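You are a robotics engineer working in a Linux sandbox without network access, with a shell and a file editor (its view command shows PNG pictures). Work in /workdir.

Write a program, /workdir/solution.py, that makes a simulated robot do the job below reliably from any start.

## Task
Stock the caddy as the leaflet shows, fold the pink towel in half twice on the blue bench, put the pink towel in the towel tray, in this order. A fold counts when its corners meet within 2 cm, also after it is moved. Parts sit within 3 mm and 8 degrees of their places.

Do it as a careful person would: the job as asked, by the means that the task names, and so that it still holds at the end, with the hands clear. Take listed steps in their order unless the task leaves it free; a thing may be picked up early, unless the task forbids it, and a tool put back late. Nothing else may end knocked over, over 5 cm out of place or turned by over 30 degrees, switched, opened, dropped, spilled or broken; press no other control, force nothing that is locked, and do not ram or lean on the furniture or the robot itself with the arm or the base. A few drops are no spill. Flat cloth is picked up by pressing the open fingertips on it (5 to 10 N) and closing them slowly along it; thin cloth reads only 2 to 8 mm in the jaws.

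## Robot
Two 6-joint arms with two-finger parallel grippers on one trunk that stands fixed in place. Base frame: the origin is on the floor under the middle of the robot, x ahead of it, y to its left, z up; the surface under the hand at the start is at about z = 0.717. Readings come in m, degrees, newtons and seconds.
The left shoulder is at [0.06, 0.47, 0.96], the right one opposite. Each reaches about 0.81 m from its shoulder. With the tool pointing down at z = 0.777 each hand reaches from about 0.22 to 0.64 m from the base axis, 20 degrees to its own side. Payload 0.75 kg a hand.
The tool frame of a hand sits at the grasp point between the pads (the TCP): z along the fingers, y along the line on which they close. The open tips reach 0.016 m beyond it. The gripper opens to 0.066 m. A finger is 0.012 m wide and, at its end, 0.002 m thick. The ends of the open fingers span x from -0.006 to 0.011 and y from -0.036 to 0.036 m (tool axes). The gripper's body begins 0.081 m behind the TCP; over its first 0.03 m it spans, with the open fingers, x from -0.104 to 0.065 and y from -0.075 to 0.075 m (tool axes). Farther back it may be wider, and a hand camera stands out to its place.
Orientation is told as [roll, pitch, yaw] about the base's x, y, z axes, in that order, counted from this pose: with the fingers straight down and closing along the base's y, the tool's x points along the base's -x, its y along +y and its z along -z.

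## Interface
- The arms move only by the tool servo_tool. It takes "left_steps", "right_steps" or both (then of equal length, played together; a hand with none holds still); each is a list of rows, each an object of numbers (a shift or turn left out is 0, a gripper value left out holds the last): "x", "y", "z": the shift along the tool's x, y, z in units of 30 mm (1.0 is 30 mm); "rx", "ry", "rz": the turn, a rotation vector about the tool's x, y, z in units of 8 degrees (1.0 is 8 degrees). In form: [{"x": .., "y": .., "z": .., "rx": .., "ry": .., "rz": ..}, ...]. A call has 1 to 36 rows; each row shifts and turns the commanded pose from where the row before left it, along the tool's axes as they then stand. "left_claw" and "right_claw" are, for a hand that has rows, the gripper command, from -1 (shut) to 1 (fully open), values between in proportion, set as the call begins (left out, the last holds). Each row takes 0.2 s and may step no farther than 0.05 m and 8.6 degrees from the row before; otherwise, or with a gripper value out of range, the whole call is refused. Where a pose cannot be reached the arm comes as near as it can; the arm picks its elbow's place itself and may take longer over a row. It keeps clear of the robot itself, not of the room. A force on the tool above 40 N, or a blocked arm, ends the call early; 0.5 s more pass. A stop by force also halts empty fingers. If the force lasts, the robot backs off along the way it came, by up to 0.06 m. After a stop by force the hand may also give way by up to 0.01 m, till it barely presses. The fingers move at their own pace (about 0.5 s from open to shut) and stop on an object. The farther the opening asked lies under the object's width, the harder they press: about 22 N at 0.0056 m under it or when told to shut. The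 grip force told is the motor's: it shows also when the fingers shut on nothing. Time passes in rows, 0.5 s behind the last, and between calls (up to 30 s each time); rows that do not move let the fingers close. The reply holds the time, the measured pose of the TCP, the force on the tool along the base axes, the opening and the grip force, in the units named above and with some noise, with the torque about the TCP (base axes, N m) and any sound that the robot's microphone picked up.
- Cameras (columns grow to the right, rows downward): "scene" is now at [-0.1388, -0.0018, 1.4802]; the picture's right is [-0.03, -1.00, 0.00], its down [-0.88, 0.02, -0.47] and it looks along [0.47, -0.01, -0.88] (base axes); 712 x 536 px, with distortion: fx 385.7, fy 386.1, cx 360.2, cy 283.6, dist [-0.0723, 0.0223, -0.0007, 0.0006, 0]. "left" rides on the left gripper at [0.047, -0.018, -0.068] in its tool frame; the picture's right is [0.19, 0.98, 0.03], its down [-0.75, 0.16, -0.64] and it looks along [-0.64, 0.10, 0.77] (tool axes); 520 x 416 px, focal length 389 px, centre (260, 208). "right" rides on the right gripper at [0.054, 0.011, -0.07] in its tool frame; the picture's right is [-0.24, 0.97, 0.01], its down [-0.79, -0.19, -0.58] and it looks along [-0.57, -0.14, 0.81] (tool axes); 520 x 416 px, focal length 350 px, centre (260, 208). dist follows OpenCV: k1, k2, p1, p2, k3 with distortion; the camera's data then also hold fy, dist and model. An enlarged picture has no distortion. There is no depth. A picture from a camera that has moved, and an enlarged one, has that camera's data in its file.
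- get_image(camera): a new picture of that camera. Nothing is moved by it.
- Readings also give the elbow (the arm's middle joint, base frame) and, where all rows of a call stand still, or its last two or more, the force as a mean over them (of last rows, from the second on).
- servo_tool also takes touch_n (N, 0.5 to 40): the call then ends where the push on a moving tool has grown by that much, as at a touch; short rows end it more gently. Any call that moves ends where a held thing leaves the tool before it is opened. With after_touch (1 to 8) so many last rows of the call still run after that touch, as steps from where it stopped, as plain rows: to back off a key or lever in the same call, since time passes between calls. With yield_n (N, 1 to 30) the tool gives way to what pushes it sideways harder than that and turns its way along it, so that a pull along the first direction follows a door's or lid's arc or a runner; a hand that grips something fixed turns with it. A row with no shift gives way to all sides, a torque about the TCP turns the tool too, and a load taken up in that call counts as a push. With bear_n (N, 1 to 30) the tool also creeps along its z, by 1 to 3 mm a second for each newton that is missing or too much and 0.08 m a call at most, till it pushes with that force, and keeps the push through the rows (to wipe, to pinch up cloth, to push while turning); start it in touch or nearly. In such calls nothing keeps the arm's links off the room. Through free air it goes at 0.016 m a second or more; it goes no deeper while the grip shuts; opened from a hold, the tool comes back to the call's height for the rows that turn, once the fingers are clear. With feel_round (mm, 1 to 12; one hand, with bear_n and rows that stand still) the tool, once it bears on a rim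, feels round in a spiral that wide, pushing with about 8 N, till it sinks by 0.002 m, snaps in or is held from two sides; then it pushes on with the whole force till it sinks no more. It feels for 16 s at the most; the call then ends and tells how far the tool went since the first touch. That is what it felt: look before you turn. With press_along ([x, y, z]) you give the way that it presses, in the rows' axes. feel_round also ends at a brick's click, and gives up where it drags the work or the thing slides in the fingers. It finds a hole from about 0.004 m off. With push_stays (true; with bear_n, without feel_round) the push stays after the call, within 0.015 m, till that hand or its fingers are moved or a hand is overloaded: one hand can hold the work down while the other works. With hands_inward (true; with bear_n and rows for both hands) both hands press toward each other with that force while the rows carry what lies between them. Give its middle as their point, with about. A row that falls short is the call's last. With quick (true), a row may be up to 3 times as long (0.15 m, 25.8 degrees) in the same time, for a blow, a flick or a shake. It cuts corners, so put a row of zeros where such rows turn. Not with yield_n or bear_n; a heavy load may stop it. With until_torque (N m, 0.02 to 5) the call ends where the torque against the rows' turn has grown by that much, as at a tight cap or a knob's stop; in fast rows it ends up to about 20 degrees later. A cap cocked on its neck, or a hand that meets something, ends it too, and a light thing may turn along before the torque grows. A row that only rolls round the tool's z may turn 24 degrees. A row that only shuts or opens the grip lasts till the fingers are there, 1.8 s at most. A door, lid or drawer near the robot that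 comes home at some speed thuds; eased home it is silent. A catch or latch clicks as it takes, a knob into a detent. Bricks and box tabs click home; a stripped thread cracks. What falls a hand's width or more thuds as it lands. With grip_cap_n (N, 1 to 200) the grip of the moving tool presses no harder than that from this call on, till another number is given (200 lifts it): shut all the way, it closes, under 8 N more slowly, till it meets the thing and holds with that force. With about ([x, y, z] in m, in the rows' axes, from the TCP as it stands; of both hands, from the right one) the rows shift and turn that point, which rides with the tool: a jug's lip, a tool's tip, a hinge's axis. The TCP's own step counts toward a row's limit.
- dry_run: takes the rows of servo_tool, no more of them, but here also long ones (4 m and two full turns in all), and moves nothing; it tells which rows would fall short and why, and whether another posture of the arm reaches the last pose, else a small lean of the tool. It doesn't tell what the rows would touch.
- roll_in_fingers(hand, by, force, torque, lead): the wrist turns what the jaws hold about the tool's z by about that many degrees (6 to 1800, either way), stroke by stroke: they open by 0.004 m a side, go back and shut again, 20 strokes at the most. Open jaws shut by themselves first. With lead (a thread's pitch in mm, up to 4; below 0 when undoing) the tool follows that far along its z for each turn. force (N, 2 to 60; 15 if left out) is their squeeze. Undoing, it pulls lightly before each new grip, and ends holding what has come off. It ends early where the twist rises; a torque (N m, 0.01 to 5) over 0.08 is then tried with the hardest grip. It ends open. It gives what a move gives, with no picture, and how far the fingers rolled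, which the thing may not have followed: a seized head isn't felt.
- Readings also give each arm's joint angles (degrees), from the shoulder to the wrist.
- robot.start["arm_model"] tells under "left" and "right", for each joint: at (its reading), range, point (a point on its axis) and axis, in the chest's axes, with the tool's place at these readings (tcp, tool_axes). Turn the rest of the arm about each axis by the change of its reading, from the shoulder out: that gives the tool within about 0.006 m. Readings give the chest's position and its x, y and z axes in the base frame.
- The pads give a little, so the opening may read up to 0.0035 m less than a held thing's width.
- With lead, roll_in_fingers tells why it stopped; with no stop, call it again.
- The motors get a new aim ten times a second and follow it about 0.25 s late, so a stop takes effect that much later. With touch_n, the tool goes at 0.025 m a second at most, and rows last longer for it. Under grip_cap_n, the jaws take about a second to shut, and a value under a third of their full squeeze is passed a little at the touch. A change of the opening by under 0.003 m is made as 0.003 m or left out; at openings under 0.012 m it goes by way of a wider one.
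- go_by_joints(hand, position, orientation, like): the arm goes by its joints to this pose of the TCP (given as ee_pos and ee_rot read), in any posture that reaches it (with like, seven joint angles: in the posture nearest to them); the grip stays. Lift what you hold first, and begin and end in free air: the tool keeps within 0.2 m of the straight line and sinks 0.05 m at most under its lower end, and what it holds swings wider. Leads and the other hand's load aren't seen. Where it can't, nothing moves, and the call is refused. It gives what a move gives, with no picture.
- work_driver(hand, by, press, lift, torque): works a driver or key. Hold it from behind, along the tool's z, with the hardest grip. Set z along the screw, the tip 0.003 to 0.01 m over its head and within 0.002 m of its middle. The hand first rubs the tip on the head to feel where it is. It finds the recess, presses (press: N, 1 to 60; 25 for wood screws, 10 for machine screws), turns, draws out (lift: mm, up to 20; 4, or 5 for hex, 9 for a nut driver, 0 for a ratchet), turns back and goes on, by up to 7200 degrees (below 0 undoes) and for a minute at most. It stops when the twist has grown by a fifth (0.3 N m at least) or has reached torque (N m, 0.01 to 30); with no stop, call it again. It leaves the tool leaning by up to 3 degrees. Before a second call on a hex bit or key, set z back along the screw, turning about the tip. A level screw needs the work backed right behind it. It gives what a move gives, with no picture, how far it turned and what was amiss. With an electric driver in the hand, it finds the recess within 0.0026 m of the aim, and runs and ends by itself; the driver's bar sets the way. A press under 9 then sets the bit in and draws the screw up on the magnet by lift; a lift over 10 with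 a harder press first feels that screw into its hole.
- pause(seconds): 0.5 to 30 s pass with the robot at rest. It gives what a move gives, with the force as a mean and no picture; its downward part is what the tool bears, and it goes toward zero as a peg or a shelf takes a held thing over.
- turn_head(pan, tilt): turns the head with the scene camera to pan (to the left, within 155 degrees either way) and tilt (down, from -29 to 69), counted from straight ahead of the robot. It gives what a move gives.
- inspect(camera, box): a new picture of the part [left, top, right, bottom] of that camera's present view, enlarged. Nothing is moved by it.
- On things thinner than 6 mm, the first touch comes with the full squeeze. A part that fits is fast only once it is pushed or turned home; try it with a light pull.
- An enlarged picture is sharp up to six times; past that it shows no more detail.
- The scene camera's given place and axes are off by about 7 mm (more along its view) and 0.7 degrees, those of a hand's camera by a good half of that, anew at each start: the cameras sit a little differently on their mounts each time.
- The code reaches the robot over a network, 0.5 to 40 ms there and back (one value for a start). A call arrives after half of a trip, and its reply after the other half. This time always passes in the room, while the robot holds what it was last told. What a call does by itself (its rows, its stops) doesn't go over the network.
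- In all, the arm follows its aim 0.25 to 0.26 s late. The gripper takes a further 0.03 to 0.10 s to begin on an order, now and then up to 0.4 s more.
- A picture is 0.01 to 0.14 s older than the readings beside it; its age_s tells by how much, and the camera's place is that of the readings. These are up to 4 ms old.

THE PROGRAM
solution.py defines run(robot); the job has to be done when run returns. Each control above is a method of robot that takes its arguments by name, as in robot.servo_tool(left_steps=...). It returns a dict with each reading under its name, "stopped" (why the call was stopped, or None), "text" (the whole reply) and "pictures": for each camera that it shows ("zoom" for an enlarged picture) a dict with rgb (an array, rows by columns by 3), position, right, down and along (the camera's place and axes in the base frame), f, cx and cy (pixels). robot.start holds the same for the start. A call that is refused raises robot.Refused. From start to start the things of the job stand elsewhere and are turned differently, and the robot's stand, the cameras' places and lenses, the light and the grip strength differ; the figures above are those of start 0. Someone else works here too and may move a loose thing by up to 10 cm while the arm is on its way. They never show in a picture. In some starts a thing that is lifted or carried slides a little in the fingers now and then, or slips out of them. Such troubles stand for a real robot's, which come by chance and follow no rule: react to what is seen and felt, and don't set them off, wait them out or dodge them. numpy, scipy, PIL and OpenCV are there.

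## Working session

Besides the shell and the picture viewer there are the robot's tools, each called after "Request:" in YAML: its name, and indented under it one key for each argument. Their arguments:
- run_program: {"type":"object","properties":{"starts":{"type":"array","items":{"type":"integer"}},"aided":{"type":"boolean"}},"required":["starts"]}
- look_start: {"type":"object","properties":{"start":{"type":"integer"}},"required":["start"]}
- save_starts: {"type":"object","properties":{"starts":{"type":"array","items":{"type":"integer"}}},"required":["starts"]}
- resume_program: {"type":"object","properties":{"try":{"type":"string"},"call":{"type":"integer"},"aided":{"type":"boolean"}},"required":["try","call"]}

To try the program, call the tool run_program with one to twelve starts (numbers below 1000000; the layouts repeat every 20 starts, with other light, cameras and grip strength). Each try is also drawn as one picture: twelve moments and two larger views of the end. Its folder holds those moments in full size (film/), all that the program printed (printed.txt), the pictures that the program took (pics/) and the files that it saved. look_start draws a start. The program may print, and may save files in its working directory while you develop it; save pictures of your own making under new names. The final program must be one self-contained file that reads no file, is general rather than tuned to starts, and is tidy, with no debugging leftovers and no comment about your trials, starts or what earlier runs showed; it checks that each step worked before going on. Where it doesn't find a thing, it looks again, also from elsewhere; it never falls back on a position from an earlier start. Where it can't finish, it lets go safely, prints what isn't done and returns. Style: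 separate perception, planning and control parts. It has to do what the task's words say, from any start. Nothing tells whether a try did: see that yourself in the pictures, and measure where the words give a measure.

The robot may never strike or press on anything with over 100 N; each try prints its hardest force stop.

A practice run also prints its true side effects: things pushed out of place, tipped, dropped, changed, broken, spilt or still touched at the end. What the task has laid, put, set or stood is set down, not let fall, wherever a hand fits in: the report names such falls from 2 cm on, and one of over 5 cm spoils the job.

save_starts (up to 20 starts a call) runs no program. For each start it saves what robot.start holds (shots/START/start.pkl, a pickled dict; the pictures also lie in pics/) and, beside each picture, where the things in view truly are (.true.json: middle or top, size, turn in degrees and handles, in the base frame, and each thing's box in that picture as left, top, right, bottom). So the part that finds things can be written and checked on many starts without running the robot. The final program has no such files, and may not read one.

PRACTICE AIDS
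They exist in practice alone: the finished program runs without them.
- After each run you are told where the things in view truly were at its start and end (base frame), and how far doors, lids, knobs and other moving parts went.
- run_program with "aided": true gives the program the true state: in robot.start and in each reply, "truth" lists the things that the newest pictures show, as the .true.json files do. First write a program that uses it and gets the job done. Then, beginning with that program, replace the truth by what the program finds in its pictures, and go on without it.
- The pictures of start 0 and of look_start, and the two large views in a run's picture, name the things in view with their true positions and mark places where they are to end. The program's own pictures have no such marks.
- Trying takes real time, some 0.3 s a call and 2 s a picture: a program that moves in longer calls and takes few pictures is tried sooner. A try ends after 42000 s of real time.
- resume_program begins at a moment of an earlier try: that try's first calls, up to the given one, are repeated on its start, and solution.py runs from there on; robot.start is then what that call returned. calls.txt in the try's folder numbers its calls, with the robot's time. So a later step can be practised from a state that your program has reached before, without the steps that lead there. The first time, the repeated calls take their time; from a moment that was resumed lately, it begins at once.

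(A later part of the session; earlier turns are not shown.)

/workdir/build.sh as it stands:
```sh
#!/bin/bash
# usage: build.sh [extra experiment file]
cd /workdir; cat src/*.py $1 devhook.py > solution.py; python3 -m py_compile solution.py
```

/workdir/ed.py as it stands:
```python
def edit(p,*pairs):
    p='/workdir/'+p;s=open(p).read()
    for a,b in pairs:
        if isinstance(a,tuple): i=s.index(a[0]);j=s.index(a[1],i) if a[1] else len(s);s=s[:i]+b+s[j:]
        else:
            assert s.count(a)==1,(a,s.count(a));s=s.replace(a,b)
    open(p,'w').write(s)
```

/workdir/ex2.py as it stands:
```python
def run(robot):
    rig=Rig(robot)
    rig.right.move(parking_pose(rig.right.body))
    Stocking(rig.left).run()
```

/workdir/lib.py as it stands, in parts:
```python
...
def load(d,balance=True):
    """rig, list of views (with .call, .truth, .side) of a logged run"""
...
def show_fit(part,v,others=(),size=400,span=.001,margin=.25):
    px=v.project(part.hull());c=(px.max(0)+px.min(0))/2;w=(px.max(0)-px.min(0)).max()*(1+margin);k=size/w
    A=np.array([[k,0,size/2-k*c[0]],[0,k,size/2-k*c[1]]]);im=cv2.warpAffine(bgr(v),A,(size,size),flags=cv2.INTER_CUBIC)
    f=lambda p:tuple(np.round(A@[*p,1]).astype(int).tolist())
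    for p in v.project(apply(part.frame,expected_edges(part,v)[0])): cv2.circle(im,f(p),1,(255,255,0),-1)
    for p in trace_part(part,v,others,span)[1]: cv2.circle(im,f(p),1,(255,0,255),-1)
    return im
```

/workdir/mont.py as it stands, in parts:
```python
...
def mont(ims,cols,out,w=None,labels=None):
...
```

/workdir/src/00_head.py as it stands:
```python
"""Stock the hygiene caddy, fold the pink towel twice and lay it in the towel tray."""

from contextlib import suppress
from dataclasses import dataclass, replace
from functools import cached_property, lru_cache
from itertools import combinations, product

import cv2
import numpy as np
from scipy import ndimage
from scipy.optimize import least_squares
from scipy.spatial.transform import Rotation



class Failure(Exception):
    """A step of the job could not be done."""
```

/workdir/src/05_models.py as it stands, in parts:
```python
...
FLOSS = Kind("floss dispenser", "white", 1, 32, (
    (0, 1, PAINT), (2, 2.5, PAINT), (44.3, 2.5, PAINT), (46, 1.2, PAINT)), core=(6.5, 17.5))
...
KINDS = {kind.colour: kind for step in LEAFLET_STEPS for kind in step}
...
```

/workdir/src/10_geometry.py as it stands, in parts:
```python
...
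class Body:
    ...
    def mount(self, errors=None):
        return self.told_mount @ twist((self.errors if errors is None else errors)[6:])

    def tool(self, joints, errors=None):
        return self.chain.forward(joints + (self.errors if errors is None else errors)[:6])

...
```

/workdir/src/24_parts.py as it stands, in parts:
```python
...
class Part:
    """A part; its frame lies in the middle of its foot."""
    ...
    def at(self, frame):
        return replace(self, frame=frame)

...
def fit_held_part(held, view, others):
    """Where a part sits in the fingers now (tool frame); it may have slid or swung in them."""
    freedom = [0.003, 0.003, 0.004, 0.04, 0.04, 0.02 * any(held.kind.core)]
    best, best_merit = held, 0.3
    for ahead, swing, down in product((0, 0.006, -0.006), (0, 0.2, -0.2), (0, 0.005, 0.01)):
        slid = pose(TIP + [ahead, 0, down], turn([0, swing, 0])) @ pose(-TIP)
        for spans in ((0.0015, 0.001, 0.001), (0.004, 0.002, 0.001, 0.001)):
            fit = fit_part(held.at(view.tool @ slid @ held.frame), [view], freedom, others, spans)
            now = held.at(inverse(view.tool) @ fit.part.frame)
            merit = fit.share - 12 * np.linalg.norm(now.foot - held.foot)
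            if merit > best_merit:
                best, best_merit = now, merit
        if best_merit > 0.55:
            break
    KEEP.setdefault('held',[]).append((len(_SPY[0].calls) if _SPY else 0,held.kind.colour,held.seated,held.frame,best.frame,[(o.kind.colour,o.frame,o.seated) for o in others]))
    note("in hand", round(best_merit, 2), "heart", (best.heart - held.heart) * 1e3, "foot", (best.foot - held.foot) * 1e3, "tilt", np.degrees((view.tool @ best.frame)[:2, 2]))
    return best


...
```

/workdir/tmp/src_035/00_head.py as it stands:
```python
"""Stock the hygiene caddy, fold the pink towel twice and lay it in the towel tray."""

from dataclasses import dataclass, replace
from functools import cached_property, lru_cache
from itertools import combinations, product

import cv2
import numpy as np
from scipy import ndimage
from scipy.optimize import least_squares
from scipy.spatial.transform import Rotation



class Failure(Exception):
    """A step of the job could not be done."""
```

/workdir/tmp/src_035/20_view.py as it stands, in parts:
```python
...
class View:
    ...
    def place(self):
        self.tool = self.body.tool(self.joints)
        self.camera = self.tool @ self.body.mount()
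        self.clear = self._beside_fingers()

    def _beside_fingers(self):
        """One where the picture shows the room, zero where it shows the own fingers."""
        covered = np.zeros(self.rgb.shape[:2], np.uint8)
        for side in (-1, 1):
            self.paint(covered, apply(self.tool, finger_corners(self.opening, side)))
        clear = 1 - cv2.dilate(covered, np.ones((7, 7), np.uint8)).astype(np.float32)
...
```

View /workdir/tmp/m.png

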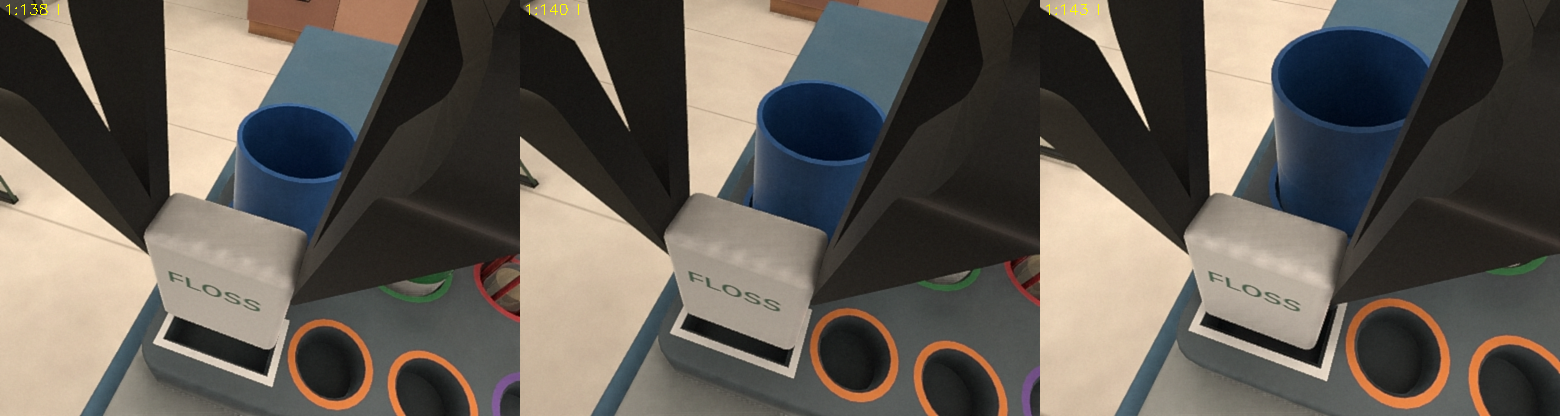

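```bash
cd /workdir && ./build.sh ex2.py && cat > st.sh <<'E'
#!/bin/bash
for d in runs/$1_start*; do echo "== $d $(tail -1 $d/out.txt)"; grep -E "FAIL|EXC|BOARD|ways|!!" $d/out.txt | grep -v "BOARD 0 9 \[\]" | cut -c1-${2:-220} | head -${3:-14}; done
E
chmod +x st.sh
```

```text
(no output)
```

Request:
run_program:
  starts: [2,4,5,7,8,13,18]
  aided: true

```text
start 2: the program ran to its end; ended at 335 s after 251 calls; force stops 0; side effects: none; picture: runs/037_start2/film.png
truly, at the start (base frame, m): mouthwash beaker middle [0.462, 0.171, 0.756], turned -81.0 degrees; polish tub middle [0.42, 0.311, 0.741], turned -125.0 degrees; brushing timer middle [0.359, 0.335, 0.755], turned -26.0 degrees; microbrush tube middle [0.331, 0.201, 0.752], turned 96.0 degrees; mixing pot middle [0.278, 0.26, 0.738], turned 50.0 degrees; mixing pot middle [0.325, 0.126, 0.738], turned -14.0 degrees; varnish bottle middle [0.403, 0.24, 0.75], turned 178.0 degrees; varnish bottle middle [0.442, 0.253, 0.75], turned -169.0 degrees; floss dispenser middle [0.273, 0.335, 0.743], turned 2.0 degrees; pink towel middle [0.527, -0.074, 0.714], its own corners [[0.349, 0.058, 0.714], [0.394, -0.241, 0.715], [0.694, -0.202, 0.714], [0.65, 0.097, 0.714]], 100% lying open; blue bench top [0.651, -0.059, 0.712], turned -81.0 degrees; towel tray top [0.549, -0.36, 0.716], turned -98.0 degrees; hygiene set-up board middle [0.455, 0.249, 0.716], turned -81.0 degrees; hygiene caddy middle [0.573, 0.267, 0.732], turned -81.0 degrees
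truly, at the end (base frame, m): mouthwash beaker middle [0.584, 0.348, 0.764], turned -51.0 degrees; polish tub middle [0.598, 0.285, 0.749], turned -125.0 degrees; brushing timer middle [0.608, 0.232, 0.763], turned -27.0 degrees; microbrush tube middle [0.616, 0.186, 0.76], turned 84.0 degrees; mixing pot middle [0.547, 0.22, 0.746], turned -179.0 degrees; mixing pot middle [0.554, 0.175, 0.746], turned -35.0 degrees; varnish bottle middle [0.531, 0.303, 0.758], turned -84.0 degrees; varnish bottle middle [0.538, 0.263, 0.758], turned 149.0 degrees; floss dispenser middle [0.521, 0.345, 0.751], turned 99.0 degrees; pink towel middle [0.527, -0.074, 0.714], its own corners [[0.349, 0.058, 0.714], [0.394, -0.241, 0.715], [0.694, -0.202, 0.714], [0.65, 0.097, 0.714]], 100% lying open; blue bench top [0.651, -0.059, 0.712], turned -81.0 degrees; towel tray top [0.549, -0.36, 0.716], turned -98.0 degrees; hygiene caddy middle [0.573, 0.267, 0.732], turned -81.0 degrees; hygiene set-up board middle [0.455, 0.249, 0.716], turned -81.0 degrees; towel tray middle [0.549, -0.36, 0.722], turned -98.0 degrees

start 4: the program ran to its end; ended at 337 s after 248 calls; force stops 0; side effects: none; picture: runs/037_start4/film.png
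truly, at the start (base frame, m): mouthwash beaker middle [0.44, 0.184, 0.765], turned -96.0 degrees; polish tub middle [0.46, 0.372, 0.75], turned 46.0 degrees; brushing timer middle [0.395, 0.36, 0.764], turned 150.0 degrees; microbrush tube middle [0.34, 0.351, 0.761], turned 172.0 degrees; mixing pot middle [0.355, 0.394, 0.747], turned -106.0 degrees; mixing pot middle [0.326, 0.201, 0.747], turned -118.0 degrees; varnish bottle middle [0.388, 0.286, 0.759], turned -133.0 degrees; varnish bottle middle [0.374, 0.191, 0.759], turned -96.0 degrees; floss dispenser middle [0.452, 0.304, 0.752], turned 127.0 degrees; pink towel middle [0.442, -0.06, 0.724], its own corners [[0.303, 0.113, 0.724], [0.272, -0.188, 0.725], [0.573, -0.225, 0.724], [0.605, 0.075, 0.724]], 100% lying open; blue bench top [0.566, -0.077, 0.721], turned -96.0 degrees; hygiene set-up board middle [0.454, 0.271, 0.725], turned -96.0 degrees; hygiene caddy middle [0.559, 0.261, 0.741], turned -96.0 degrees; caddy leaflet middle [0.74, -0.134, 0.849], turned -103.0 degrees; towel tray middle [0.444, -0.396, 0.731], turned -92.0 degrees
truly, at the end (base frame, m): mouthwash beaker middle [0.591, 0.336, 0.773], turned -72.0 degrees; polish tub middle [0.588, 0.271, 0.758], turned 39.0 degrees; brushing timer middle [0.584, 0.218, 0.772], turned 123.0 degrees; microbrush tube middle [0.58, 0.171, 0.769], turned 175.0 degrees; mixing pot middle [0.518, 0.176, 0.755], turned 177.0 degrees; mixing pot middle [0.523, 0.222, 0.755], turned -24.0 degrees; varnish bottle middle [0.529, 0.305, 0.767], turned -39.0 degrees; varnish bottle middle [0.525, 0.264, 0.767], turned -142.0 degrees; floss dispenser middle [0.53, 0.349, 0.76], turned 84.0 degrees; pink towel middle [0.442, -0.06, 0.724], its own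 corners [[0.303, 0.113, 0.724], [0.272, -0.188, 0.725], [0.573, -0.225, 0.724], [0.605, 0.075, 0.724]], 100% lying open; blue bench top [0.566, -0.077, 0.721], turned -96.0 degrees; towel tray top [0.444, -0.396, 0.725], turned -92.0 degrees; hygiene caddy middle [0.559, 0.26, 0.741], turned -96.0 degrees; hygiene set-up board middle [0.454, 0.271, 0.725], turned -96.0 degrees; towel tray middle [0.444, -0.396, 0.731], turned -92.0 degrees; gift board middle [0.74, 0.179, 0.605], turned -116.0 degrees

start 5: the program ran to its end; ended at 369 s after 270 calls; force stops 0; side effects: none; picture: runs/037_start5/film.png
truly, at the start (base frame, m): mouthwash beaker middle [0.453, 0.24, 0.76], turned -85.0 degrees; polish tub middle [0.418, 0.412, 0.745], turned -119.0 degrees; brushing timer middle [0.437, 0.32, 0.759], turned 80.0 degrees; microbrush tube middle [0.391, 0.357, 0.756], turned -25.0 degrees; mixing pot middle [0.288, 0.381, 0.742], turned -98.0 degrees; mixing pot middle [0.297, 0.254, 0.742], turned -36.0 degrees; varnish bottle middle [0.339, 0.348, 0.754], turned -135.0 degrees; varnish bottle middle [0.38, 0.234, 0.754], turned -85.0 degrees; floss dispenser middle [0.309, 0.32, 0.747], turned 110.0 degrees; pink towel middle [0.499, -0.012, 0.717], its own corners [[0.331, 0.134, 0.717], [0.353, -0.168, 0.718], [0.656, -0.152, 0.717], [0.635, 0.15, 0.717]], 100% lying open; blue bench top [0.623, -0.007, 0.714], turned -85.0 degrees; towel tray top [0.6, -0.324, 0.718], turned -119.0 degrees; hygiene set-up board middle [0.452, 0.316, 0.719], turned -85.0 degrees; hygiene caddy middle [0.566, 0.325, 0.735], turned -85.0 degrees
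truly, at the end (base frame, m): mouthwash beaker middle [0.585, 0.408, 0.769], turned -62.0 degrees; polish tub middle [0.593, 0.342, 0.753], turned -160.0 degrees; brushing timer middle [0.6, 0.285, 0.768], turned 63.0 degrees; microbrush tube middle [0.604, 0.236, 0.765], turned -31.0 degrees; mixing pot middle [0.539, 0.231, 0.75], turned -165.0 degrees; mixing pot middle [0.535, 0.278, 0.75], turned 25.0 degrees; varnish bottle middle [0.53, 0.323, 0.763], turned 169.0 degrees; varnish bottle middle [0.526, 0.365, 0.763], turned 56.0 degrees; floss dispenser middle [0.52, 0.41, 0.755], turned 94.0 degrees; pink towel middle [0.499, -0.012, 0.717], its own corners [[0.331, 0.134, 0.717], [0.353, -0.168, 0.718], [0.656, -0.152, 0.717], [0.635, 0.15, 0.717]], 100% lying open; blue bench top [0.623, -0.007, 0.714], turned -85.0 degrees; towel tray top [0.6, -0.324, 0.718], turned -119.0 degrees; hygiene caddy middle [0.566, 0.325, 0.735], turned -86.0 degrees; hygiene set-up board middle [0.452, 0.316, 0.719], turned -86.0 degrees; caddy leaflet middle [0.795, 0.126, 0.852], turned -90.0 degrees

start 7: the program ran to its end; ended at 333 s after 246 calls; force stops 0; side effects: none; picture: runs/037_start7/film.png
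truly, at the start (base frame, m): mouthwash beaker middle [0.442, 0.254, 0.77], turned -86.0 degrees; polish tub middle [0.337, 0.395, 0.754], turned -143.0 degrees; brushing timer middle [0.446, 0.329, 0.768], turned 151.0 degrees; microbrush tube middle [0.442, 0.458, 0.765], turned 55.0 degrees; mixing pot middle [0.274, 0.42, 0.751], turned 132.0 degrees; mixing pot middle [0.291, 0.243, 0.751], turned 178.0 degrees; varnish bottle middle [0.342, 0.342, 0.763], turned -178.0 degrees; varnish bottle middle [0.372, 0.249, 0.763], turned -86.0 degrees; floss dispenser middle [0.409, 0.392, 0.756], turned -143.0 degrees; pink towel middle [0.484, 0.011, 0.727], its own corners [[0.319, 0.158, 0.727], [0.337, -0.144, 0.728], [0.64, -0.132, 0.727], [0.622, 0.17, 0.727]], 100% lying open; blue bench top [0.608, 0.014, 0.724], turned -86.0 degrees; towel tray top [0.557, -0.295, 0.728], turned -66.0 degrees; hygiene set-up board middle [0.442, 0.339, 0.728], turned -86.0 degrees; hygiene caddy middle [0.552, 0.346, 0.745], turned -86.0 degrees; towel tray middle [0.557, -0.295, 0.734], turned -66.0 degrees
truly, at the end (base frame, m): mouthwash beaker middle [0.572, 0.427, 0.778], turned -64.0 degrees; polish tub middle [0.58, 0.362, 0.762], turned -100.0 degrees; brushing timer middle [0.584, 0.307, 0.777], turned 134.0 degrees; microbrush tube middle [0.588, 0.258, 0.774], turned 28.0 degrees; mixing pot middle [0.521, 0.3, 0.759], turned 165.0 degrees; mixing pot middle [0.524, 0.253, 0.759], turned 160.0 degrees; varnish bottle middle [0.514, 0.386, 0.772], turned -76.0 degrees; varnish bottle middle [0.516, 0.344, 0.772], turned -124.0 degrees; floss dispenser middle [0.507, 0.431, 0.764], turned -87.0 degrees; pink towel middle [0.484, 0.011, 0.727], its own corners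 [[0.319, 0.158, 0.727], [0.337, -0.144, 0.728], [0.64, -0.132, 0.727], [0.622, 0.17, 0.727]], 100% lying open; blue bench top [0.608, 0.014, 0.724], turned -86.0 degrees; towel tray top [0.557, -0.295, 0.728], turned -66.0 degrees; hygiene caddy middle [0.552, 0.346, 0.745], turned -86.0 degrees; hygiene set-up board middle [0.442, 0.339, 0.728], turned -86.0 degrees; caddy leaflet middle [0.778, 0.094, 0.848], turned -88.0 degrees; towel tray middle [0.557, -0.295, 0.734], turned -66.0 degrees

start 8: the program ran to its end; ended at 338 s after 246 calls; force stops 0; side effects: none; picture: runs/037_start8/film.png
truly, at the start (base frame, m): mouthwash beaker middle [0.414, 0.343, 0.756], turned -89.0 degrees; polish tub middle [0.393, 0.483, 0.74], turned -176.0 degrees; brushing timer middle [0.433, 0.423, 0.755], turned 143.0 degrees; microbrush tube middle [0.342, 0.536, 0.752], turned -31.0 degrees; mixing pot middle [0.425, 0.545, 0.737], turned 36.0 degrees; mixing pot middle [0.304, 0.323, 0.737], turned -127.0 degrees; varnish bottle middle [0.317, 0.452, 0.75], turned -98.0 degrees; varnish bottle middle [0.348, 0.342, 0.75], turned -89.0 degrees; floss dispenser middle [0.268, 0.403, 0.743], turned -108.0 degrees; pink towel middle [0.444, 0.097, 0.713], its own corners [[0.286, 0.253, 0.713], [0.289, -0.05, 0.714], [0.593, -0.052, 0.713], [0.589, 0.251, 0.713]], 100% lying open; blue bench top [0.568, 0.095, 0.71], turned -89.0 degrees; towel tray top [0.557, -0.224, 0.714], turned -74.0 degrees; hygiene set-up board middle [0.417, 0.427, 0.714], turned -89.0 degrees; hygiene caddy middle [0.521, 0.429, 0.731], turned -89.0 degrees; towel tray middle [0.557, -0.224, 0.721], turned -74.0 degrees
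truly, at the end (base frame, m): mouthwash beaker middle [0.544, 0.512, 0.765], turned -68.0 degrees; polish tub middle [0.549, 0.445, 0.749], turned -165.0 degrees; brushing timer middle [0.552, 0.387, 0.764], turned 114.0 degrees; microbrush tube middle [0.553, 0.338, 0.76], turned -61.0 degrees; mixing pot middle [0.488, 0.384, 0.746], turned 57.0 degrees; mixing pot middle [0.488, 0.336, 0.746], turned -167.0 degrees; varnish bottle middle [0.484, 0.472, 0.758], turned -18.0 degrees; varnish bottle middle [0.484, 0.429, 0.758], turned -158.0 degrees; floss dispenser middle [0.48, 0.518, 0.751], turned -89.0 degrees; pink towel middle [0.444, 0.097, 0.713], its own corners [[0.286, 0.253, 0.713], [0.289, -0.05, 0.714], [0.593, -0.052, 0.713], [0.589, 0.251, 0.713]], 100% lying open; blue bench top [0.568, 0.095, 0.71], turned -89.0 degrees; hygiene caddy middle [0.521, 0.429, 0.731], turned -89.0 degrees; hygiene set-up board middle [0.417, 0.427, 0.714], turned -89.0 degrees; caddy leaflet middle [0.731, 0.208, 0.845], turned -95.0 degrees; gift board middle [0.714, 0.378, 0.594], turned -102.0 degrees

start 13: the program ran to its end; ended at 365 s after 259 calls; force stops 0; side effects: none; picture: runs/037_start13/film.png
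truly, at the start (base frame, m): mouthwash beaker middle [0.448, 0.167, 0.77], turned -85.0 degrees; polish tub middle [0.419, 0.34, 0.754], turned 130.0 degrees; brushing timer middle [0.338, 0.342, 0.769], turned -54.0 degrees; microbrush tube middle [0.355, 0.301, 0.766], turned -30.0 degrees; mixing pot middle [0.294, 0.335, 0.751], turned -23.0 degrees; mixing pot middle [0.306, 0.175, 0.751], turned -157.0 degrees; varnish bottle middle [0.356, 0.257, 0.764], turned -39.0 degrees; varnish bottle middle [0.425, 0.247, 0.764], turned -85.0 degrees; floss dispenser middle [0.317, 0.215, 0.756], turned 147.0 degrees; pink towel middle [0.496, -0.073, 0.726], its own corners [[0.327, 0.07, 0.726], [0.352, -0.231, 0.728], [0.655, -0.212, 0.726], [0.63, 0.09, 0.726]], 100% lying open; blue bench top [0.62, -0.067, 0.723], turned -85.0 degrees; towel tray top [0.487, -0.42, 0.727], turned -86.0 degrees; hygiene set-up board middle [0.445, 0.253, 0.728], turned -85.0 degrees; hygiene caddy middle [0.553, 0.263, 0.745], turned -85.0 degrees; towel tray middle [0.487, -0.42, 0.734], turned -86.0 degrees
truly, at the end (base frame, m): mouthwash beaker middle [0.571, 0.348, 0.779], turned -59.0 degrees; polish tub middle [0.581, 0.281, 0.763], turned 135.0 degrees; brushing timer middle [0.588, 0.224, 0.778], turned -58.0 degrees; microbrush tube middle [0.592, 0.174, 0.774], turned 15.0 degrees; mixing pot middle [0.526, 0.167, 0.76], turned -57.0 degrees; mixing pot middle [0.523, 0.215, 0.76], turned -51.0 degrees; varnish bottle middle [0.517, 0.26, 0.772], turned -84.0 degrees; varnish bottle middle [0.513, 0.303, 0.772], turned 20.0 degrees; floss dispenser middle [0.506, 0.349, 0.765], turned -84.0 degrees; pink towel middle [0.496, -0.073, 0.726], its own corners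 [[0.327, 0.07, 0.726], [0.352, -0.231, 0.728], [0.655, -0.212, 0.726], [0.63, 0.09, 0.726]], 100% lying open; blue bench top [0.62, -0.067, 0.723], turned -85.0 degrees; towel tray top [0.487, -0.42, 0.727], turned -86.0 degrees; hygiene caddy middle [0.553, 0.263, 0.745], turned -85.0 degrees; hygiene set-up board middle [0.446, 0.253, 0.728], turned -85.0 degrees; towel tray middle [0.487, -0.42, 0.734], turned -86.0 degrees

start 18: the program ran to its end; ended at 420 s after 298 calls; force stops 0; side effects: none; picture: runs/037_start18/film.png
truly, at the start (base frame, m): mouthwash beaker middle [0.498, 0.259, 0.757], turned -96.0 degrees; polish tub middle [0.508, 0.4, 0.743], turned 95.0 degrees; brushing timer middle [0.521, 0.332, 0.756], turned 154.0 degrees; microbrush tube middle [0.403, 0.347, 0.754], turned 105.0 degrees; mixing pot middle [0.38, 0.434, 0.74], turned 142.0 degrees; mixing pot middle [0.34, 0.307, 0.74], turned 101.0 degrees; varnish bottle middle [0.456, 0.41, 0.752], turned 54.0 degrees; varnish bottle middle [0.423, 0.268, 0.752], turned -96.0 degrees; floss dispenser middle [0.345, 0.367, 0.745], turned 125.0 degrees; pink towel middle [0.496, 0.004, 0.718], its own corners [[0.359, 0.179, 0.718], [0.323, -0.122, 0.719], [0.624, -0.163, 0.718], [0.66, 0.137, 0.718]], 100% lying open; blue bench top [0.619, -0.014, 0.715], turned -96.0 degrees; hygiene set-up board middle [0.511, 0.335, 0.719], turned -96.0 degrees; hygiene caddy middle [0.628, 0.322, 0.735], turned -96.0 degrees; towel tray middle [0.465, -0.328, 0.726], turned -84.0 degrees
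truly, at the end (base frame, m): mouthwash beaker middle [0.659, 0.392, 0.765], turned -73.0 degrees; polish tub middle [0.655, 0.332, 0.751], turned 80.0 degrees; brushing timer middle [0.652, 0.281, 0.764], turned 137.0 degrees; microbrush tube middle [0.647, 0.236, 0.761], turned -9.0 degrees; mixing pot middle [0.592, 0.285, 0.748], turned -144.0 degrees; mixing pot middle [0.588, 0.241, 0.748], turned 154.0 degrees; varnish bottle middle [0.599, 0.364, 0.759], turned 128.0 degrees; varnish bottle middle [0.595, 0.326, 0.759], turned -7.0 degrees; floss dispenser middle [0.601, 0.406, 0.753], turned 84.0 degrees; pink towel middle [0.496, 0.004, 0.718], its own corners [[0.359, 0.179, 0.718], [0.323, -0.122, 0.719], [0.624, -0.163, 0.718], [0.66, 0.137, 0.718]], 100% lying open; blue bench top [0.619, -0.014, 0.715], turned -96.0 degrees; towel tray top [0.465, -0.328, 0.72], turned -84.0 degrees; hygiene caddy middle [0.628, 0.321, 0.735], turned -96.0 degrees; hygiene set-up board middle [0.511, 0.334, 0.719], turned -96.0 degrees; towel tray middle [0.465, -0.328, 0.726], turned -84.0 degrees; caddy leaflet middle [0.838, 0.037, 0.84], turned -96.0 degrees
```

```bash
cd /workdir && ./st.sh 037
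```

```text
== runs/037_start13 [259 365s] wall 462.5 cpu 34.52
== runs/037_start18 [298 420s] wall 529.4 cpu 45.94
[45 74s] !! stopped in row 3 (left hand): the held thing left the tool; the commanded pose is now the measured one {}
[89 129s] !! stopped in row 5 (left hand): the held thing left the tool; the commanded pose is now the measured one {}
[89 129s] FAIL the microbrush tube is not in the hand
[102 145s] BOARD 2 7 [('yellow', 90, [457, 350, 734])]
[108 165s] ways [(395, 400, [427, 355, 734], 91), (396, 403, [486, 344, 735], 91)]
== runs/037_start2 [251 335s] wall 411.5 cpu 32.45
== runs/037_start4 [248 337s] wall 419.4 cpu 32.48
== runs/037_start5 [270 369s] wall 460.6 cpu 40.93
[45 75s] !! stopped in row 3 (left hand): the held thing left the tool; the commanded pose is now the measured one {}
[158 222s] !! stopped in row 12 (left hand): the held thing left the tool; the commanded pose is now the measured one {}
[158 222s] FAIL the varnish bottle is not in the hand
[171 238s] BOARD 5 4 []
== runs/037_start7 [246 333s] wall 425 cpu 34.05
== runs/037_start8 [246 338s] wall 430.3 cpu 35.52
```

```bash
cd /workdir && grep -v "cand\|seat " runs/037_start18/out.txt | sed -n '8,75p' | cut -c1-170; python3 - <<'E'
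import pickle
L=pickle.load(open('/workdir/runs/037_start18/log.pkl','rb'))
for c in (26,102,297,298):
    tr=L['calls'][c-1][2].get('truth')
    if tr: print(c,[t for t in tr if 'tube' in t['name']])
E
```

```text
[33 60s] at grasp [0.4 -0.0]
[35 63s] way [0.7 0.2]
[36 66s] way [1.5 -1.9]
[37 68s] way [2.6 -1.6]
[39 69s] in hand 0.69 heart [3.5 0.3 10.9] foot [4.6 1.4 10.5] tilt [2.0 -2.8]
[39 69s] caddy 54 54 60 [0.2 -0.1 0.0]
[41 70s] in hand 0.86 heart [-0.0 -0.1 -0.1] foot [0.1 0.2 -0.1] tilt [-0.1 -0.7]
[43 73s] entering [-0.6 0.3 -7.9] [-4.6, 0.5, 0.4]
[44 73s] in hand 0.75 heart [-0.0 0.1 -0.0] foot [-0.1 0.1 -0.0] tilt [0.3 0.1]
[45 74s] !! stopped in row 3 (left hand): the held thing left the tool; the commanded pose is now the measured one {}
[45 74s] home [4.4 2.6 3.7] [2.1, -0.1, 2.7]
[46 75s] home [5.0 13.1 5.9] [1.1, 0.3, 1.0]
[47 77s] home [0.9 4.0 3.4] [3.1, 3.4, 7.0]
[48 78s] home [-3.6 -12.0 3.7] [-4.2, 1.3, 0.3]
[55 86s] mouthwash beaker hover 122 172 [0.0 0.1 0.7]
[55 86s] PLAN blue 11 [array([-30.0, 16.0]), array([-7.0, 16.0])] 0 0
[60 92s] at grasp [1.4 1.3]
[62 95s] way [1.9 -1.2]
[63 97s] way [2.9 1.3]
[64 100s] way [1.2 0.1]
[65 102s] way [1.5 -0.9]
[66 104s] way [1.7 -1.4]
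[68 105s] in hand 0.66 heart [-0.1 -0.2 -0.8] foot [0.1 -1.5 -0.8] tilt [0.7 1.6]
[68 105s] caddy 2 26 25 [0.0 -0.0 -0.0]
[70 106s] in hand 0.67 heart [-0.0 0.0 0.1] foot [-0.1 0.0 0.1] tilt [-0.3 -0.0]
[72 109s] entering [-0.2 -0.3 -5.3] [1.3, 0.1, 0.8]
[73 109s] in hand 0.76 heart [-0.1 -0.0 0.1] foot [-0.2 -0.1 0.1] tilt [-0.2 0.1]
[74 110s] home [0.9 -0.2 -0.8] [-0.9, 0.7, 2.8]
[81 119s] microbrush tube hover 126 128 [0.6 -0.0 -0.6]
[81 119s] PLAN yellow 9 [array([-0.0, 24.0]), array([-17.0, 24.0])] 0 0
[86 124s] at grasp [0.2 -0.1]
[88 128s] way [1.6 0.2]
[89 129s] !! stopped in row 5 (left hand): the held thing left the tool; the commanded pose is now the measured one {}
[89 129s] way [83.1 -1.1]
[89 129s] FAIL the microbrush tube is not in the hand
[94 135s] caddy 219 338 341 [-0.4 0.0 -0.0]
[102 145s] BOARD 2 7 [('yellow', 90, [457, 350, 734])]
[108 165s] ways [(395, 400, [427, 355, 734], 91), (396, 403, [486, 344, 735], 91)]
[108 165s] PLAN yellow 4 [array([-11.0, -35.0]), array([-60.0, 56.0])] 91 0
[113 176s] at grasp [1.2 1.0]
[115 180s] way [1.6 -3.4]
[116 184s] way [2.1 2.0]
[117 184s] in hand 0.83 heart [-0.7 0.2 1.1] foot [-0.8 0.1 1.1] tilt [-0.2 0.7]
[119 186s] home [1.0 -0.7 -0.5] [-3.7, -1.0, 4.8]
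[125 197s] microbrush tube hover 123 129 [0.0 -0.1 0.1]
[125 197s] PLAN yellow 10 [array([-10.0, 24.0]), array([-17.0, 24.0])] 0 0
[130 203s] at grasp [0.6 0.0]
[132 206s] way [0.3 1.2]
[133 209s] way [0.5 -0.7]
[134 211s] way [2.5 -0.7]
[135 213s] way [1.6 -1.2]
[136 215s] way [0.7 -1.1]
[138 217s] in hand 0.8 heart [-0.2 0.1 0.7] foot [-0.4 1.2 0.8] tilt [-0.8 -1.1]
[138 217s] caddy 32 51 49 [0.3 -0.5 -0.0]
[140 218s] in hand 0.81 heart [-0.1 0.0 0.2] foot [0.0 0.0 0.1] tilt [0.2 -0.2]
[142 221s] entering [0.2 0.9 -7.0] [0.4, -1.7, 1.1]
[143 221s] in hand 0.81 heart [-0.1 0.0 0.2] foot [0.1 -0.0 0.2] tilt [-0.0 -0.0]
[144 222s] home [0.5 0.3 -0.2] [0.6, 0.4, 1.0]
[151 229s] brushing timer hover 75 88 [0.6 -0.0 -0.6]
[151 229s] PLAN red 10 [array([-20.0, 24.0]), array([-37.0, 24.0])] 0 0
[156 235s] at grasp [0.3 -0.7]
[158 238s] way [1.0 0.1]
[159 240s] way [2.0 -0.9]
[160 242s] way [1.5 -1.0]
[162 244s] in hand 0.67 heart [-0.0 0.2 0.2] foot [0.2 0.9 0.1] tilt [0.1 -1.0]
[162 244s] caddy 0 78 79 [0.0 0.0 0.0]
[164 245s] in hand 0.69 heart [0.0 -0.0 -0.1] foot [0.0 0.0 -0.1] tilt [-0.0 -0.1]
[166 247s] entering [0.3 -0.2 -7.2] [0.3, 0.3, 0.6]
26 [{'name': 'microbrush tube', 'centre': [0.403, 0.347, 0.754], 'size': [0.021, 0.021, 0.061], 'yaw': 105.0, 'tilt': 0, 'foot_top_z': [0.723, 0.784]}]
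102 [{'name': 'microbrush tube', 'centre': [0.454, 0.348, 0.734], 'size': [0.021, 0.021, 0.061], 'yaw': 79.0, 'tilt': 90, 'foot_top_z': [0.719, 0.748]}]
297 [{'name': 'microbrush tube', 'centre': [0.647, 0.236, 0.761], 'size': [0.021, 0.021, 0.061], 'yaw': -9.0, 'tilt': 0, 'foot_top_z': [0.731, 0.792]}]
298 [{'name': 'microbrush tube', 'centre': [0.647, 0.236, 0.761], 'size': [0.021, 0.021, 0.061], 'yaw': -9.0, 'tilt': 0, 'foot_top_z': [0.731, 0.792]}]
```

```bash
cd /workdir && for s in 2 4 5 7 8 13 18; do echo == $s; awk '/PLAN white/{f=1} /PLAN (orange|purple)/{f=0} f' runs/037_start$s/out.txt | grep -E "in hand|enter|home" | cut -c1-120; done; grep -h "in hand" runs/037_start*/out.txt | awk '{gsub(/[\[\]]/," "); if (($11>2||$11<-2||$12>2||$12<-2||$13>2||$13<-2)) print}' | cut -c1-110 | head -30
```

```text
== 2
[141 196s] in hand 0.57 heart [-0.2 0.1 -0.1] foot [-0.5 -0.2 -0.1] tilt [-0.2 0.4]
[143 198s] in hand 0.61 heart [-0.0 0.1 0.1] foot [-0.0 -0.0 0.1] tilt [-0.2 0.3]
[145 200s] entering [-0.2 -0.0 -6.8] [0.4, 0.3, 0.3]
[146 200s] in hand 0.33 heart [-0.2 -0.1 0.2] foot [-0.3 0.0 0.2] tilt [0.1 -0.1]
[147 202s] home [0.4 -0.5 -0.3] [-1.5, 1.6, 5.0]
== 4
[138 197s] in hand 0.64 heart [0.5 0.0 -0.2] foot [0.3 -0.2 -0.2] tilt [-0.2 0.7]
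[140 198s] in hand 0.65 heart [-0.0 -0.1 0.2] foot [-0.1 0.3 0.2] tilt [-0.5 -0.4]
[142 200s] entering [-0.3 0.1 -6.0] [2.2, -0.8, 1.1]
[143 200s] in hand 0.34 heart [-0.1 0.5 0.2] foot [-0.1 0.6 0.2] tilt [-0.2 -0.1]
[144 203s] home [-0.2 0.1 -0.6] [-2.0, 0.4, 2.4]
== 5
[137 192s] in hand 0.48 heart [3.0 -0.8 -0.5] foot [1.6 -2.0 -0.5] tilt [-2.4 2.2]
[139 195s] in hand 0.54 heart [-1.6 0.6 8.3] foot [-1.3 1.6 8.3] tilt [0.3 -1.2]
[141 198s] entering [-1.4 0.0 -7.1] [-1.0, 0.2, -0.2]
[142 198s] in hand 0.3 heart [0.0 0.0 0.0] foot [0.0 0.0 0.0] tilt [0.2 0.1]
[143 200s] home [-0.6 0.2 1.2] [-3.5, 0.3, 8.2]
== 7
[135 187s] in hand 0.67 heart [0.3 -0.1 2.2] foot [0.0 -0.0 2.2] tilt [-0.3 -0.2]
[137 189s] in hand 0.7 heart [-0.1 0.0 0.2] foot [-0.0 0.0 0.2] tilt [-0.0 0.1]
[139 191s] entering [0.1 0.1 -7.2] [-0.8, -0.3, 0.5]
[140 191s] in hand 0.35 heart [-0.7 0.6 1.2] foot [-0.6 0.7 1.2] tilt [-0.1 -0.0]
[141 193s] home [0.6 0.8 -1.6] [-0.1, 0.2, 2.0]
== 8
[138 196s] in hand 0.58 heart [-0.2 -0.0 -1.2] foot [-0.4 -0.2 -1.2] tilt [0.0 0.7]
[140 198s] in hand 0.55 heart [0.2 0.1 -0.2] foot [-0.0 -0.3 -0.2] tilt [-0.6 1.1]
[142 201s] entering [-0.0 -0.3 -7.9] [-0.7, 0.3, 1.2]
[143 201s] in hand 0.34 heart [6.4 -1.3 1.9] foot [-0.8 -1.1 1.1] tilt [-11.4 -0.5]
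[144 204s] home [-4.1 -1.0 1.1] [-11.3, -1.1, 10.8]
== 13
[139 210s] in hand 0.59 heart [2.1 -0.1 -3.1] foot [1.2 0.2 -3.1] tilt [-1.1 -0.8]
[141 212s] in hand 0.59 heart [1.3 -1.1 -1.7] foot [0.5 -2.5 -1.8] tilt [-1.5 2.3]
[143 214s] entering [-0.0 -2.8 -6.6] [-1.8, -0.6, 1.8]
[144 214s] in hand 0.42 heart [6.5 0.9 3.6] foot [-1.0 0.4 2.4] tilt [-11.8 -0.1]
[145 217s] home [-4.6 -2.0 4.3] [-14.4, 1.8, 12.8]
[146 218s] home [-4.6 -2.0 4.1] [-9.4, 0.2, 11.1]
[147 219s] home [-4.3 -2.1 3.8] [-10.0, 0.6, 13.4]
[148 220s] home [-3.9 -2.3 3.6] [-10.7, -0.4, 11.3]
== 18
[187 280s] in hand 0.71 heart [-0.4 -0.0 0.1] foot [-0.5 -0.0 0.1] tilt [0.4 -0.0]
[189 281s] in hand 0.72 heart [-0.1 -0.1 0.1] foot [0.0 -0.0 0.1] tilt [-0.0 -0.0]
[191 283s] entering [-0.1 0.7 -7.0] [0.4, 1.0, 1.2]
[192 283s] in hand 0.38 heart [-1.1 0.7 2.8] foot [5.3 0.9 2.2] tilt [11.0 -1.6]
[193 285s] home [-0.8 1.2 -1.9] [5.2, 0.4, -1.6]
 139 210s  in hand 0.59 heart  2.1 -0.1 -3.1  foot  1.2 0.2 -3.1  tilt  -1.1 -0.8 
 141 212s  in hand 0.59 heart  1.3 -1.1 -1.7  foot  0.5 -2.5 -1.8  tilt  -1.5 2.3 
 144 214s  in hand 0.42 heart  6.5 0.9 3.6  foot  -1.0 0.4 2.4  tilt  -11.8 -0.1 
 196 282s  in hand 0.73 heart  -0.3 0.2 0.5  foot  -2.3 -0.4 0.5  tilt  -0.1 2.5 
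 39 69s  in hand 0.69 heart  3.5 0.3 10.9  foot  4.6 1.4 10.5  tilt  2.0 -2.8 
 192 283s  in hand 0.38 heart  -1.1 0.7 2.8  foot  5.3 0.9 2.2  tilt  11.0 -1.6 
 39 70s  in hand 0.68 heart  0.5 0.1 11.3  foot  0.8 0.1 11.3  tilt  0.7 -0.5 
 139 195s  in hand 0.54 heart  -1.6 0.6 8.3  foot  -1.3 1.6 8.3  tilt  0.3 -1.2 
 257 354s  in hand 0.75 heart  0.5 0.1 3.0  foot  0.6 0.0 3.0  tilt  0.5 -0.2 
 135 187s  in hand 0.67 heart  0.3 -0.1 2.2  foot  0.0 -0.0 2.2  tilt  -0.3 -0.2 
```

```bash
cd /workdir && cat > an20.py <<'E'
import sys;from lib import *
ims=[];lab=[]
for s in (5,7,8,13):
    rig,V,caddy,L=load(f'runs/037_start{s}');first=None
    for c,col,seated,f0,f1,oth in L['keep']['held']:
        if col!='white': continue
        if first is None: first=f0
        v=[v for v in V if v.call==c][0];others=[Part(KINDS[k],caddy.scale,f,se) for k,f,se in oth]
        p=Part(FLOSS,caddy.scale,v.tool@first,seated)
        ims.append(show_fit(p,v,others,330,.0015)[::-1,::-1].copy());lab.append(f'{s}:{c}')
mont(ims,6,'tmp/m.png',330,lab)
E
python3 an20.py
```

```text
(no output)
```

View /workdir/tmp/m.png

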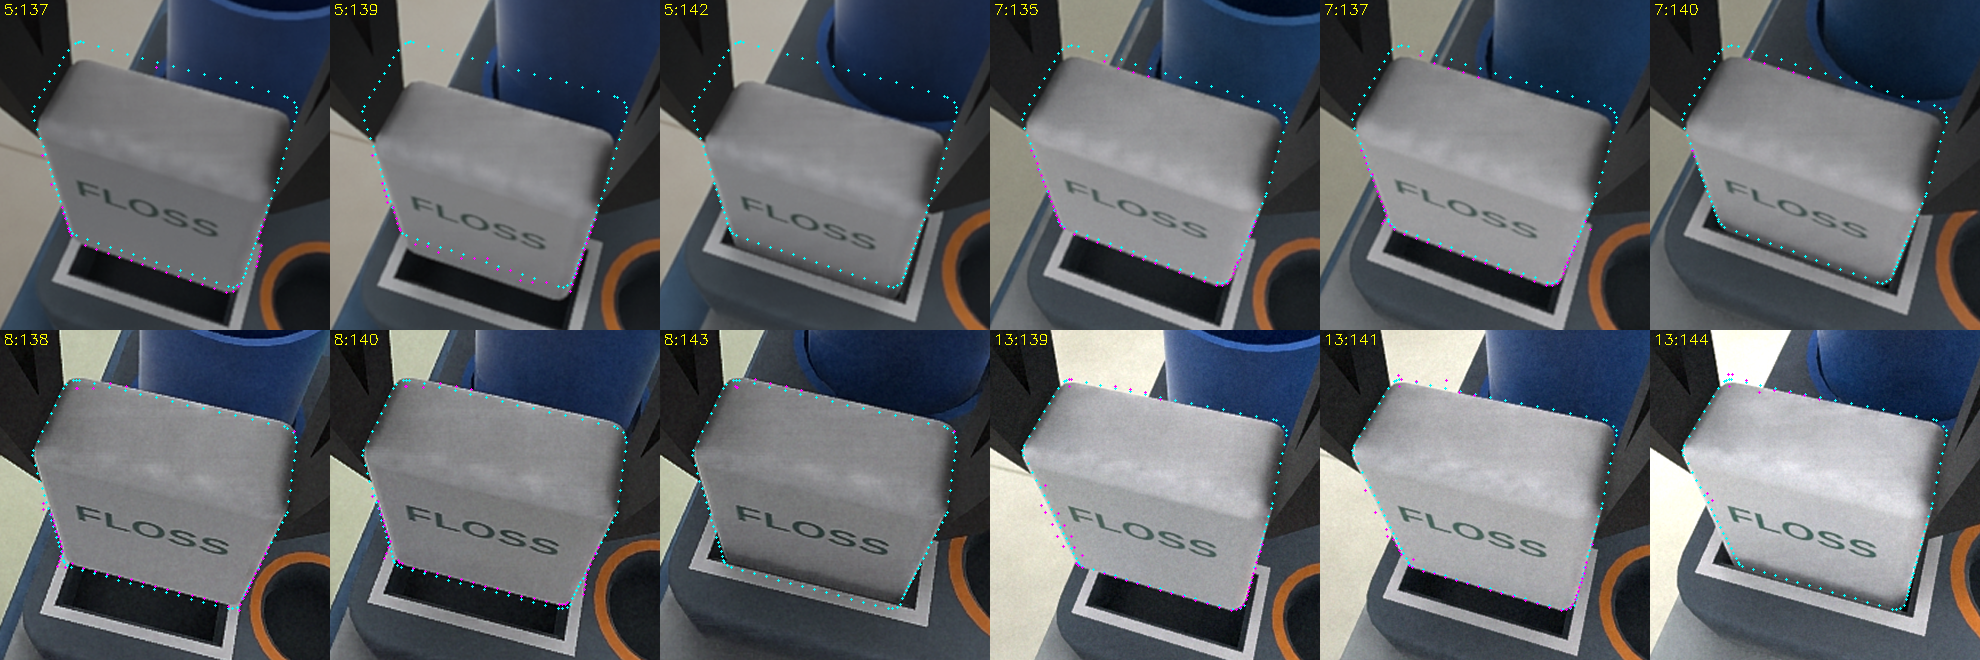

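```bash
cd /workdir && cat > /tmp/e.py <<'E'
from ed import edit
edit('src/20_view.py',("""        self.clear = self._beside_fingers()

    def _beside_fingers(self):
        \"\"\"One where the picture shows the room, zero where it shows the own fingers.\"\"\"
        covered = np.zeros(self.rgb.shape[:2], np.uint8)
        for side in (-1, 1):
""","""        self.clear = self._beside_fingers((-1, 1))

    def into_jaws(self):
        \"\"\"The view for a thing between the fingers, to which the farther finger is only background.\"\"\"
        view = copy(self)
        view.clear = self._beside_fingers(
            [side for side in (-1, 1) if side * self.body.mount()[1, 3] > self.opening / 2])
        return view

    def _beside_fingers(self, sides):
        \"\"\"One where the picture shows the room, zero where it shows these of the own fingers.\"\"\"
        covered = np.zeros(self.rgb.shape[:2], np.uint8)
        for side in sides:
"""))
edit('src/00_head.py',("from dataclasses","from copy import copy\nfrom dataclasses"))
edit('src/24_parts.py',("""    best, best_merit = held, 0.3
""","""    view, others = view.into_jaws(), [other for other in others if other.kind is held.kind]
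    best, best_merit = held, 0.3
"""))
E
PYTHONPATH=. python3 /tmp/e.py; cat > an21.py <<'E'
import sys,lib;from lib import *
lib.note=lambda *a:log.append(a)
cols=sys.argv[1].split(',')
for r in sys.argv[2:]:
    rig,V,caddy,L=load(f'runs/{r}');last=None;cur=None
    for c,col,seated,f0,f1,oth in L['keep']['held']:
        if col not in cols and cols!=['all']: continue
        if last is None or not np.allclose(last,f0): cur=f0;print('\n',r[4:],col,end=' ')
        last=f1
        v=[v for v in V if v.call==c][0];others=[Part(KINDS[k],caddy.scale,f,se) for k,f,se in oth];log=[]
        b=fit_held_part(Part(KINDS[col],caddy.scale,cur,seated),v,others);d=b.foot-cur[:3,3];dh=b.heart-b.at(cur).heart;cur=b.frame
        print('| %.2f'%log[-1][1],'h',np.round(dh*1e3,1),'f',np.round(d*1e3,1),end=' ')
E
python3 an21.py white 037_start{2,4,5,7,8,13,18}
```

```text
 start2 white | 0.64 h [-0.3 -0.2  0.1] f [-0.5 -0.1  0.1] | 0.68 h [-0.   0.   0.1] f [0.  0.  0.1] | 0.57 h [-0.1  0.1  0.1] f [-0.   0.2  0.1] 
 start4 white | 0.71 h [0.3 0.  0.4] f [0.1 0.  0.4] | 0.76 h [-0.  0.  0.] f [0.  0.1 0. ] | 0.60 h [-1.8  1.   2.5] f [-1.9  0.8  2.5] 
 start5 white | 0.52 h [ 0.3 -0.   3.7] f [0.1 0.1 3.7] | 0.59 h [ 0.1 -0.1  5.6] f [-0.3 -0.3  5.6] | 0.44 h [-4.   2.2  5.2] f [-3.9  2.2  5.2] 
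 start7 white | 0.70 h [ 0.2 -0.1  2.5] f [-0.  -0.   2.5] | 0.73 h [-0.  0.  0.] f [0. 0. 0.] | 0.58 h [-0.5  0.4  0.8] f [-0.5  0.3  0.8] 
 start8 white | 0.70 h [-0.5  0.  -0.6] f [-0.5 -0.3 -0.6] | 0.69 h [ 0. -0.  0.] f [-0.1 -0.1  0. ] | 0.63 h [-0.4  0.2  0.4] f [-0.4  0.4  0.4] 
 start13 white | 0.58 h [ 0.6 -0.  -0.1] f [ 0.3  0.2 -0.1] | 0.63 h [0. 0. 0.] f [0.  0.1 0. ] | 0.53 h [-0.5  0.3  0.5] f [-0.5  0.5  0.5] 
 start18 white | 0.69 h [-0.7 -0.1  0.7] f [-0.6  0.   0.7] | 0.71 h [ 0. -0. -0.] f [ 0. -0. -0.] | 0.62 h [-0.4  0.4  0.8] f [-0.4  0.5  0.8] 
```

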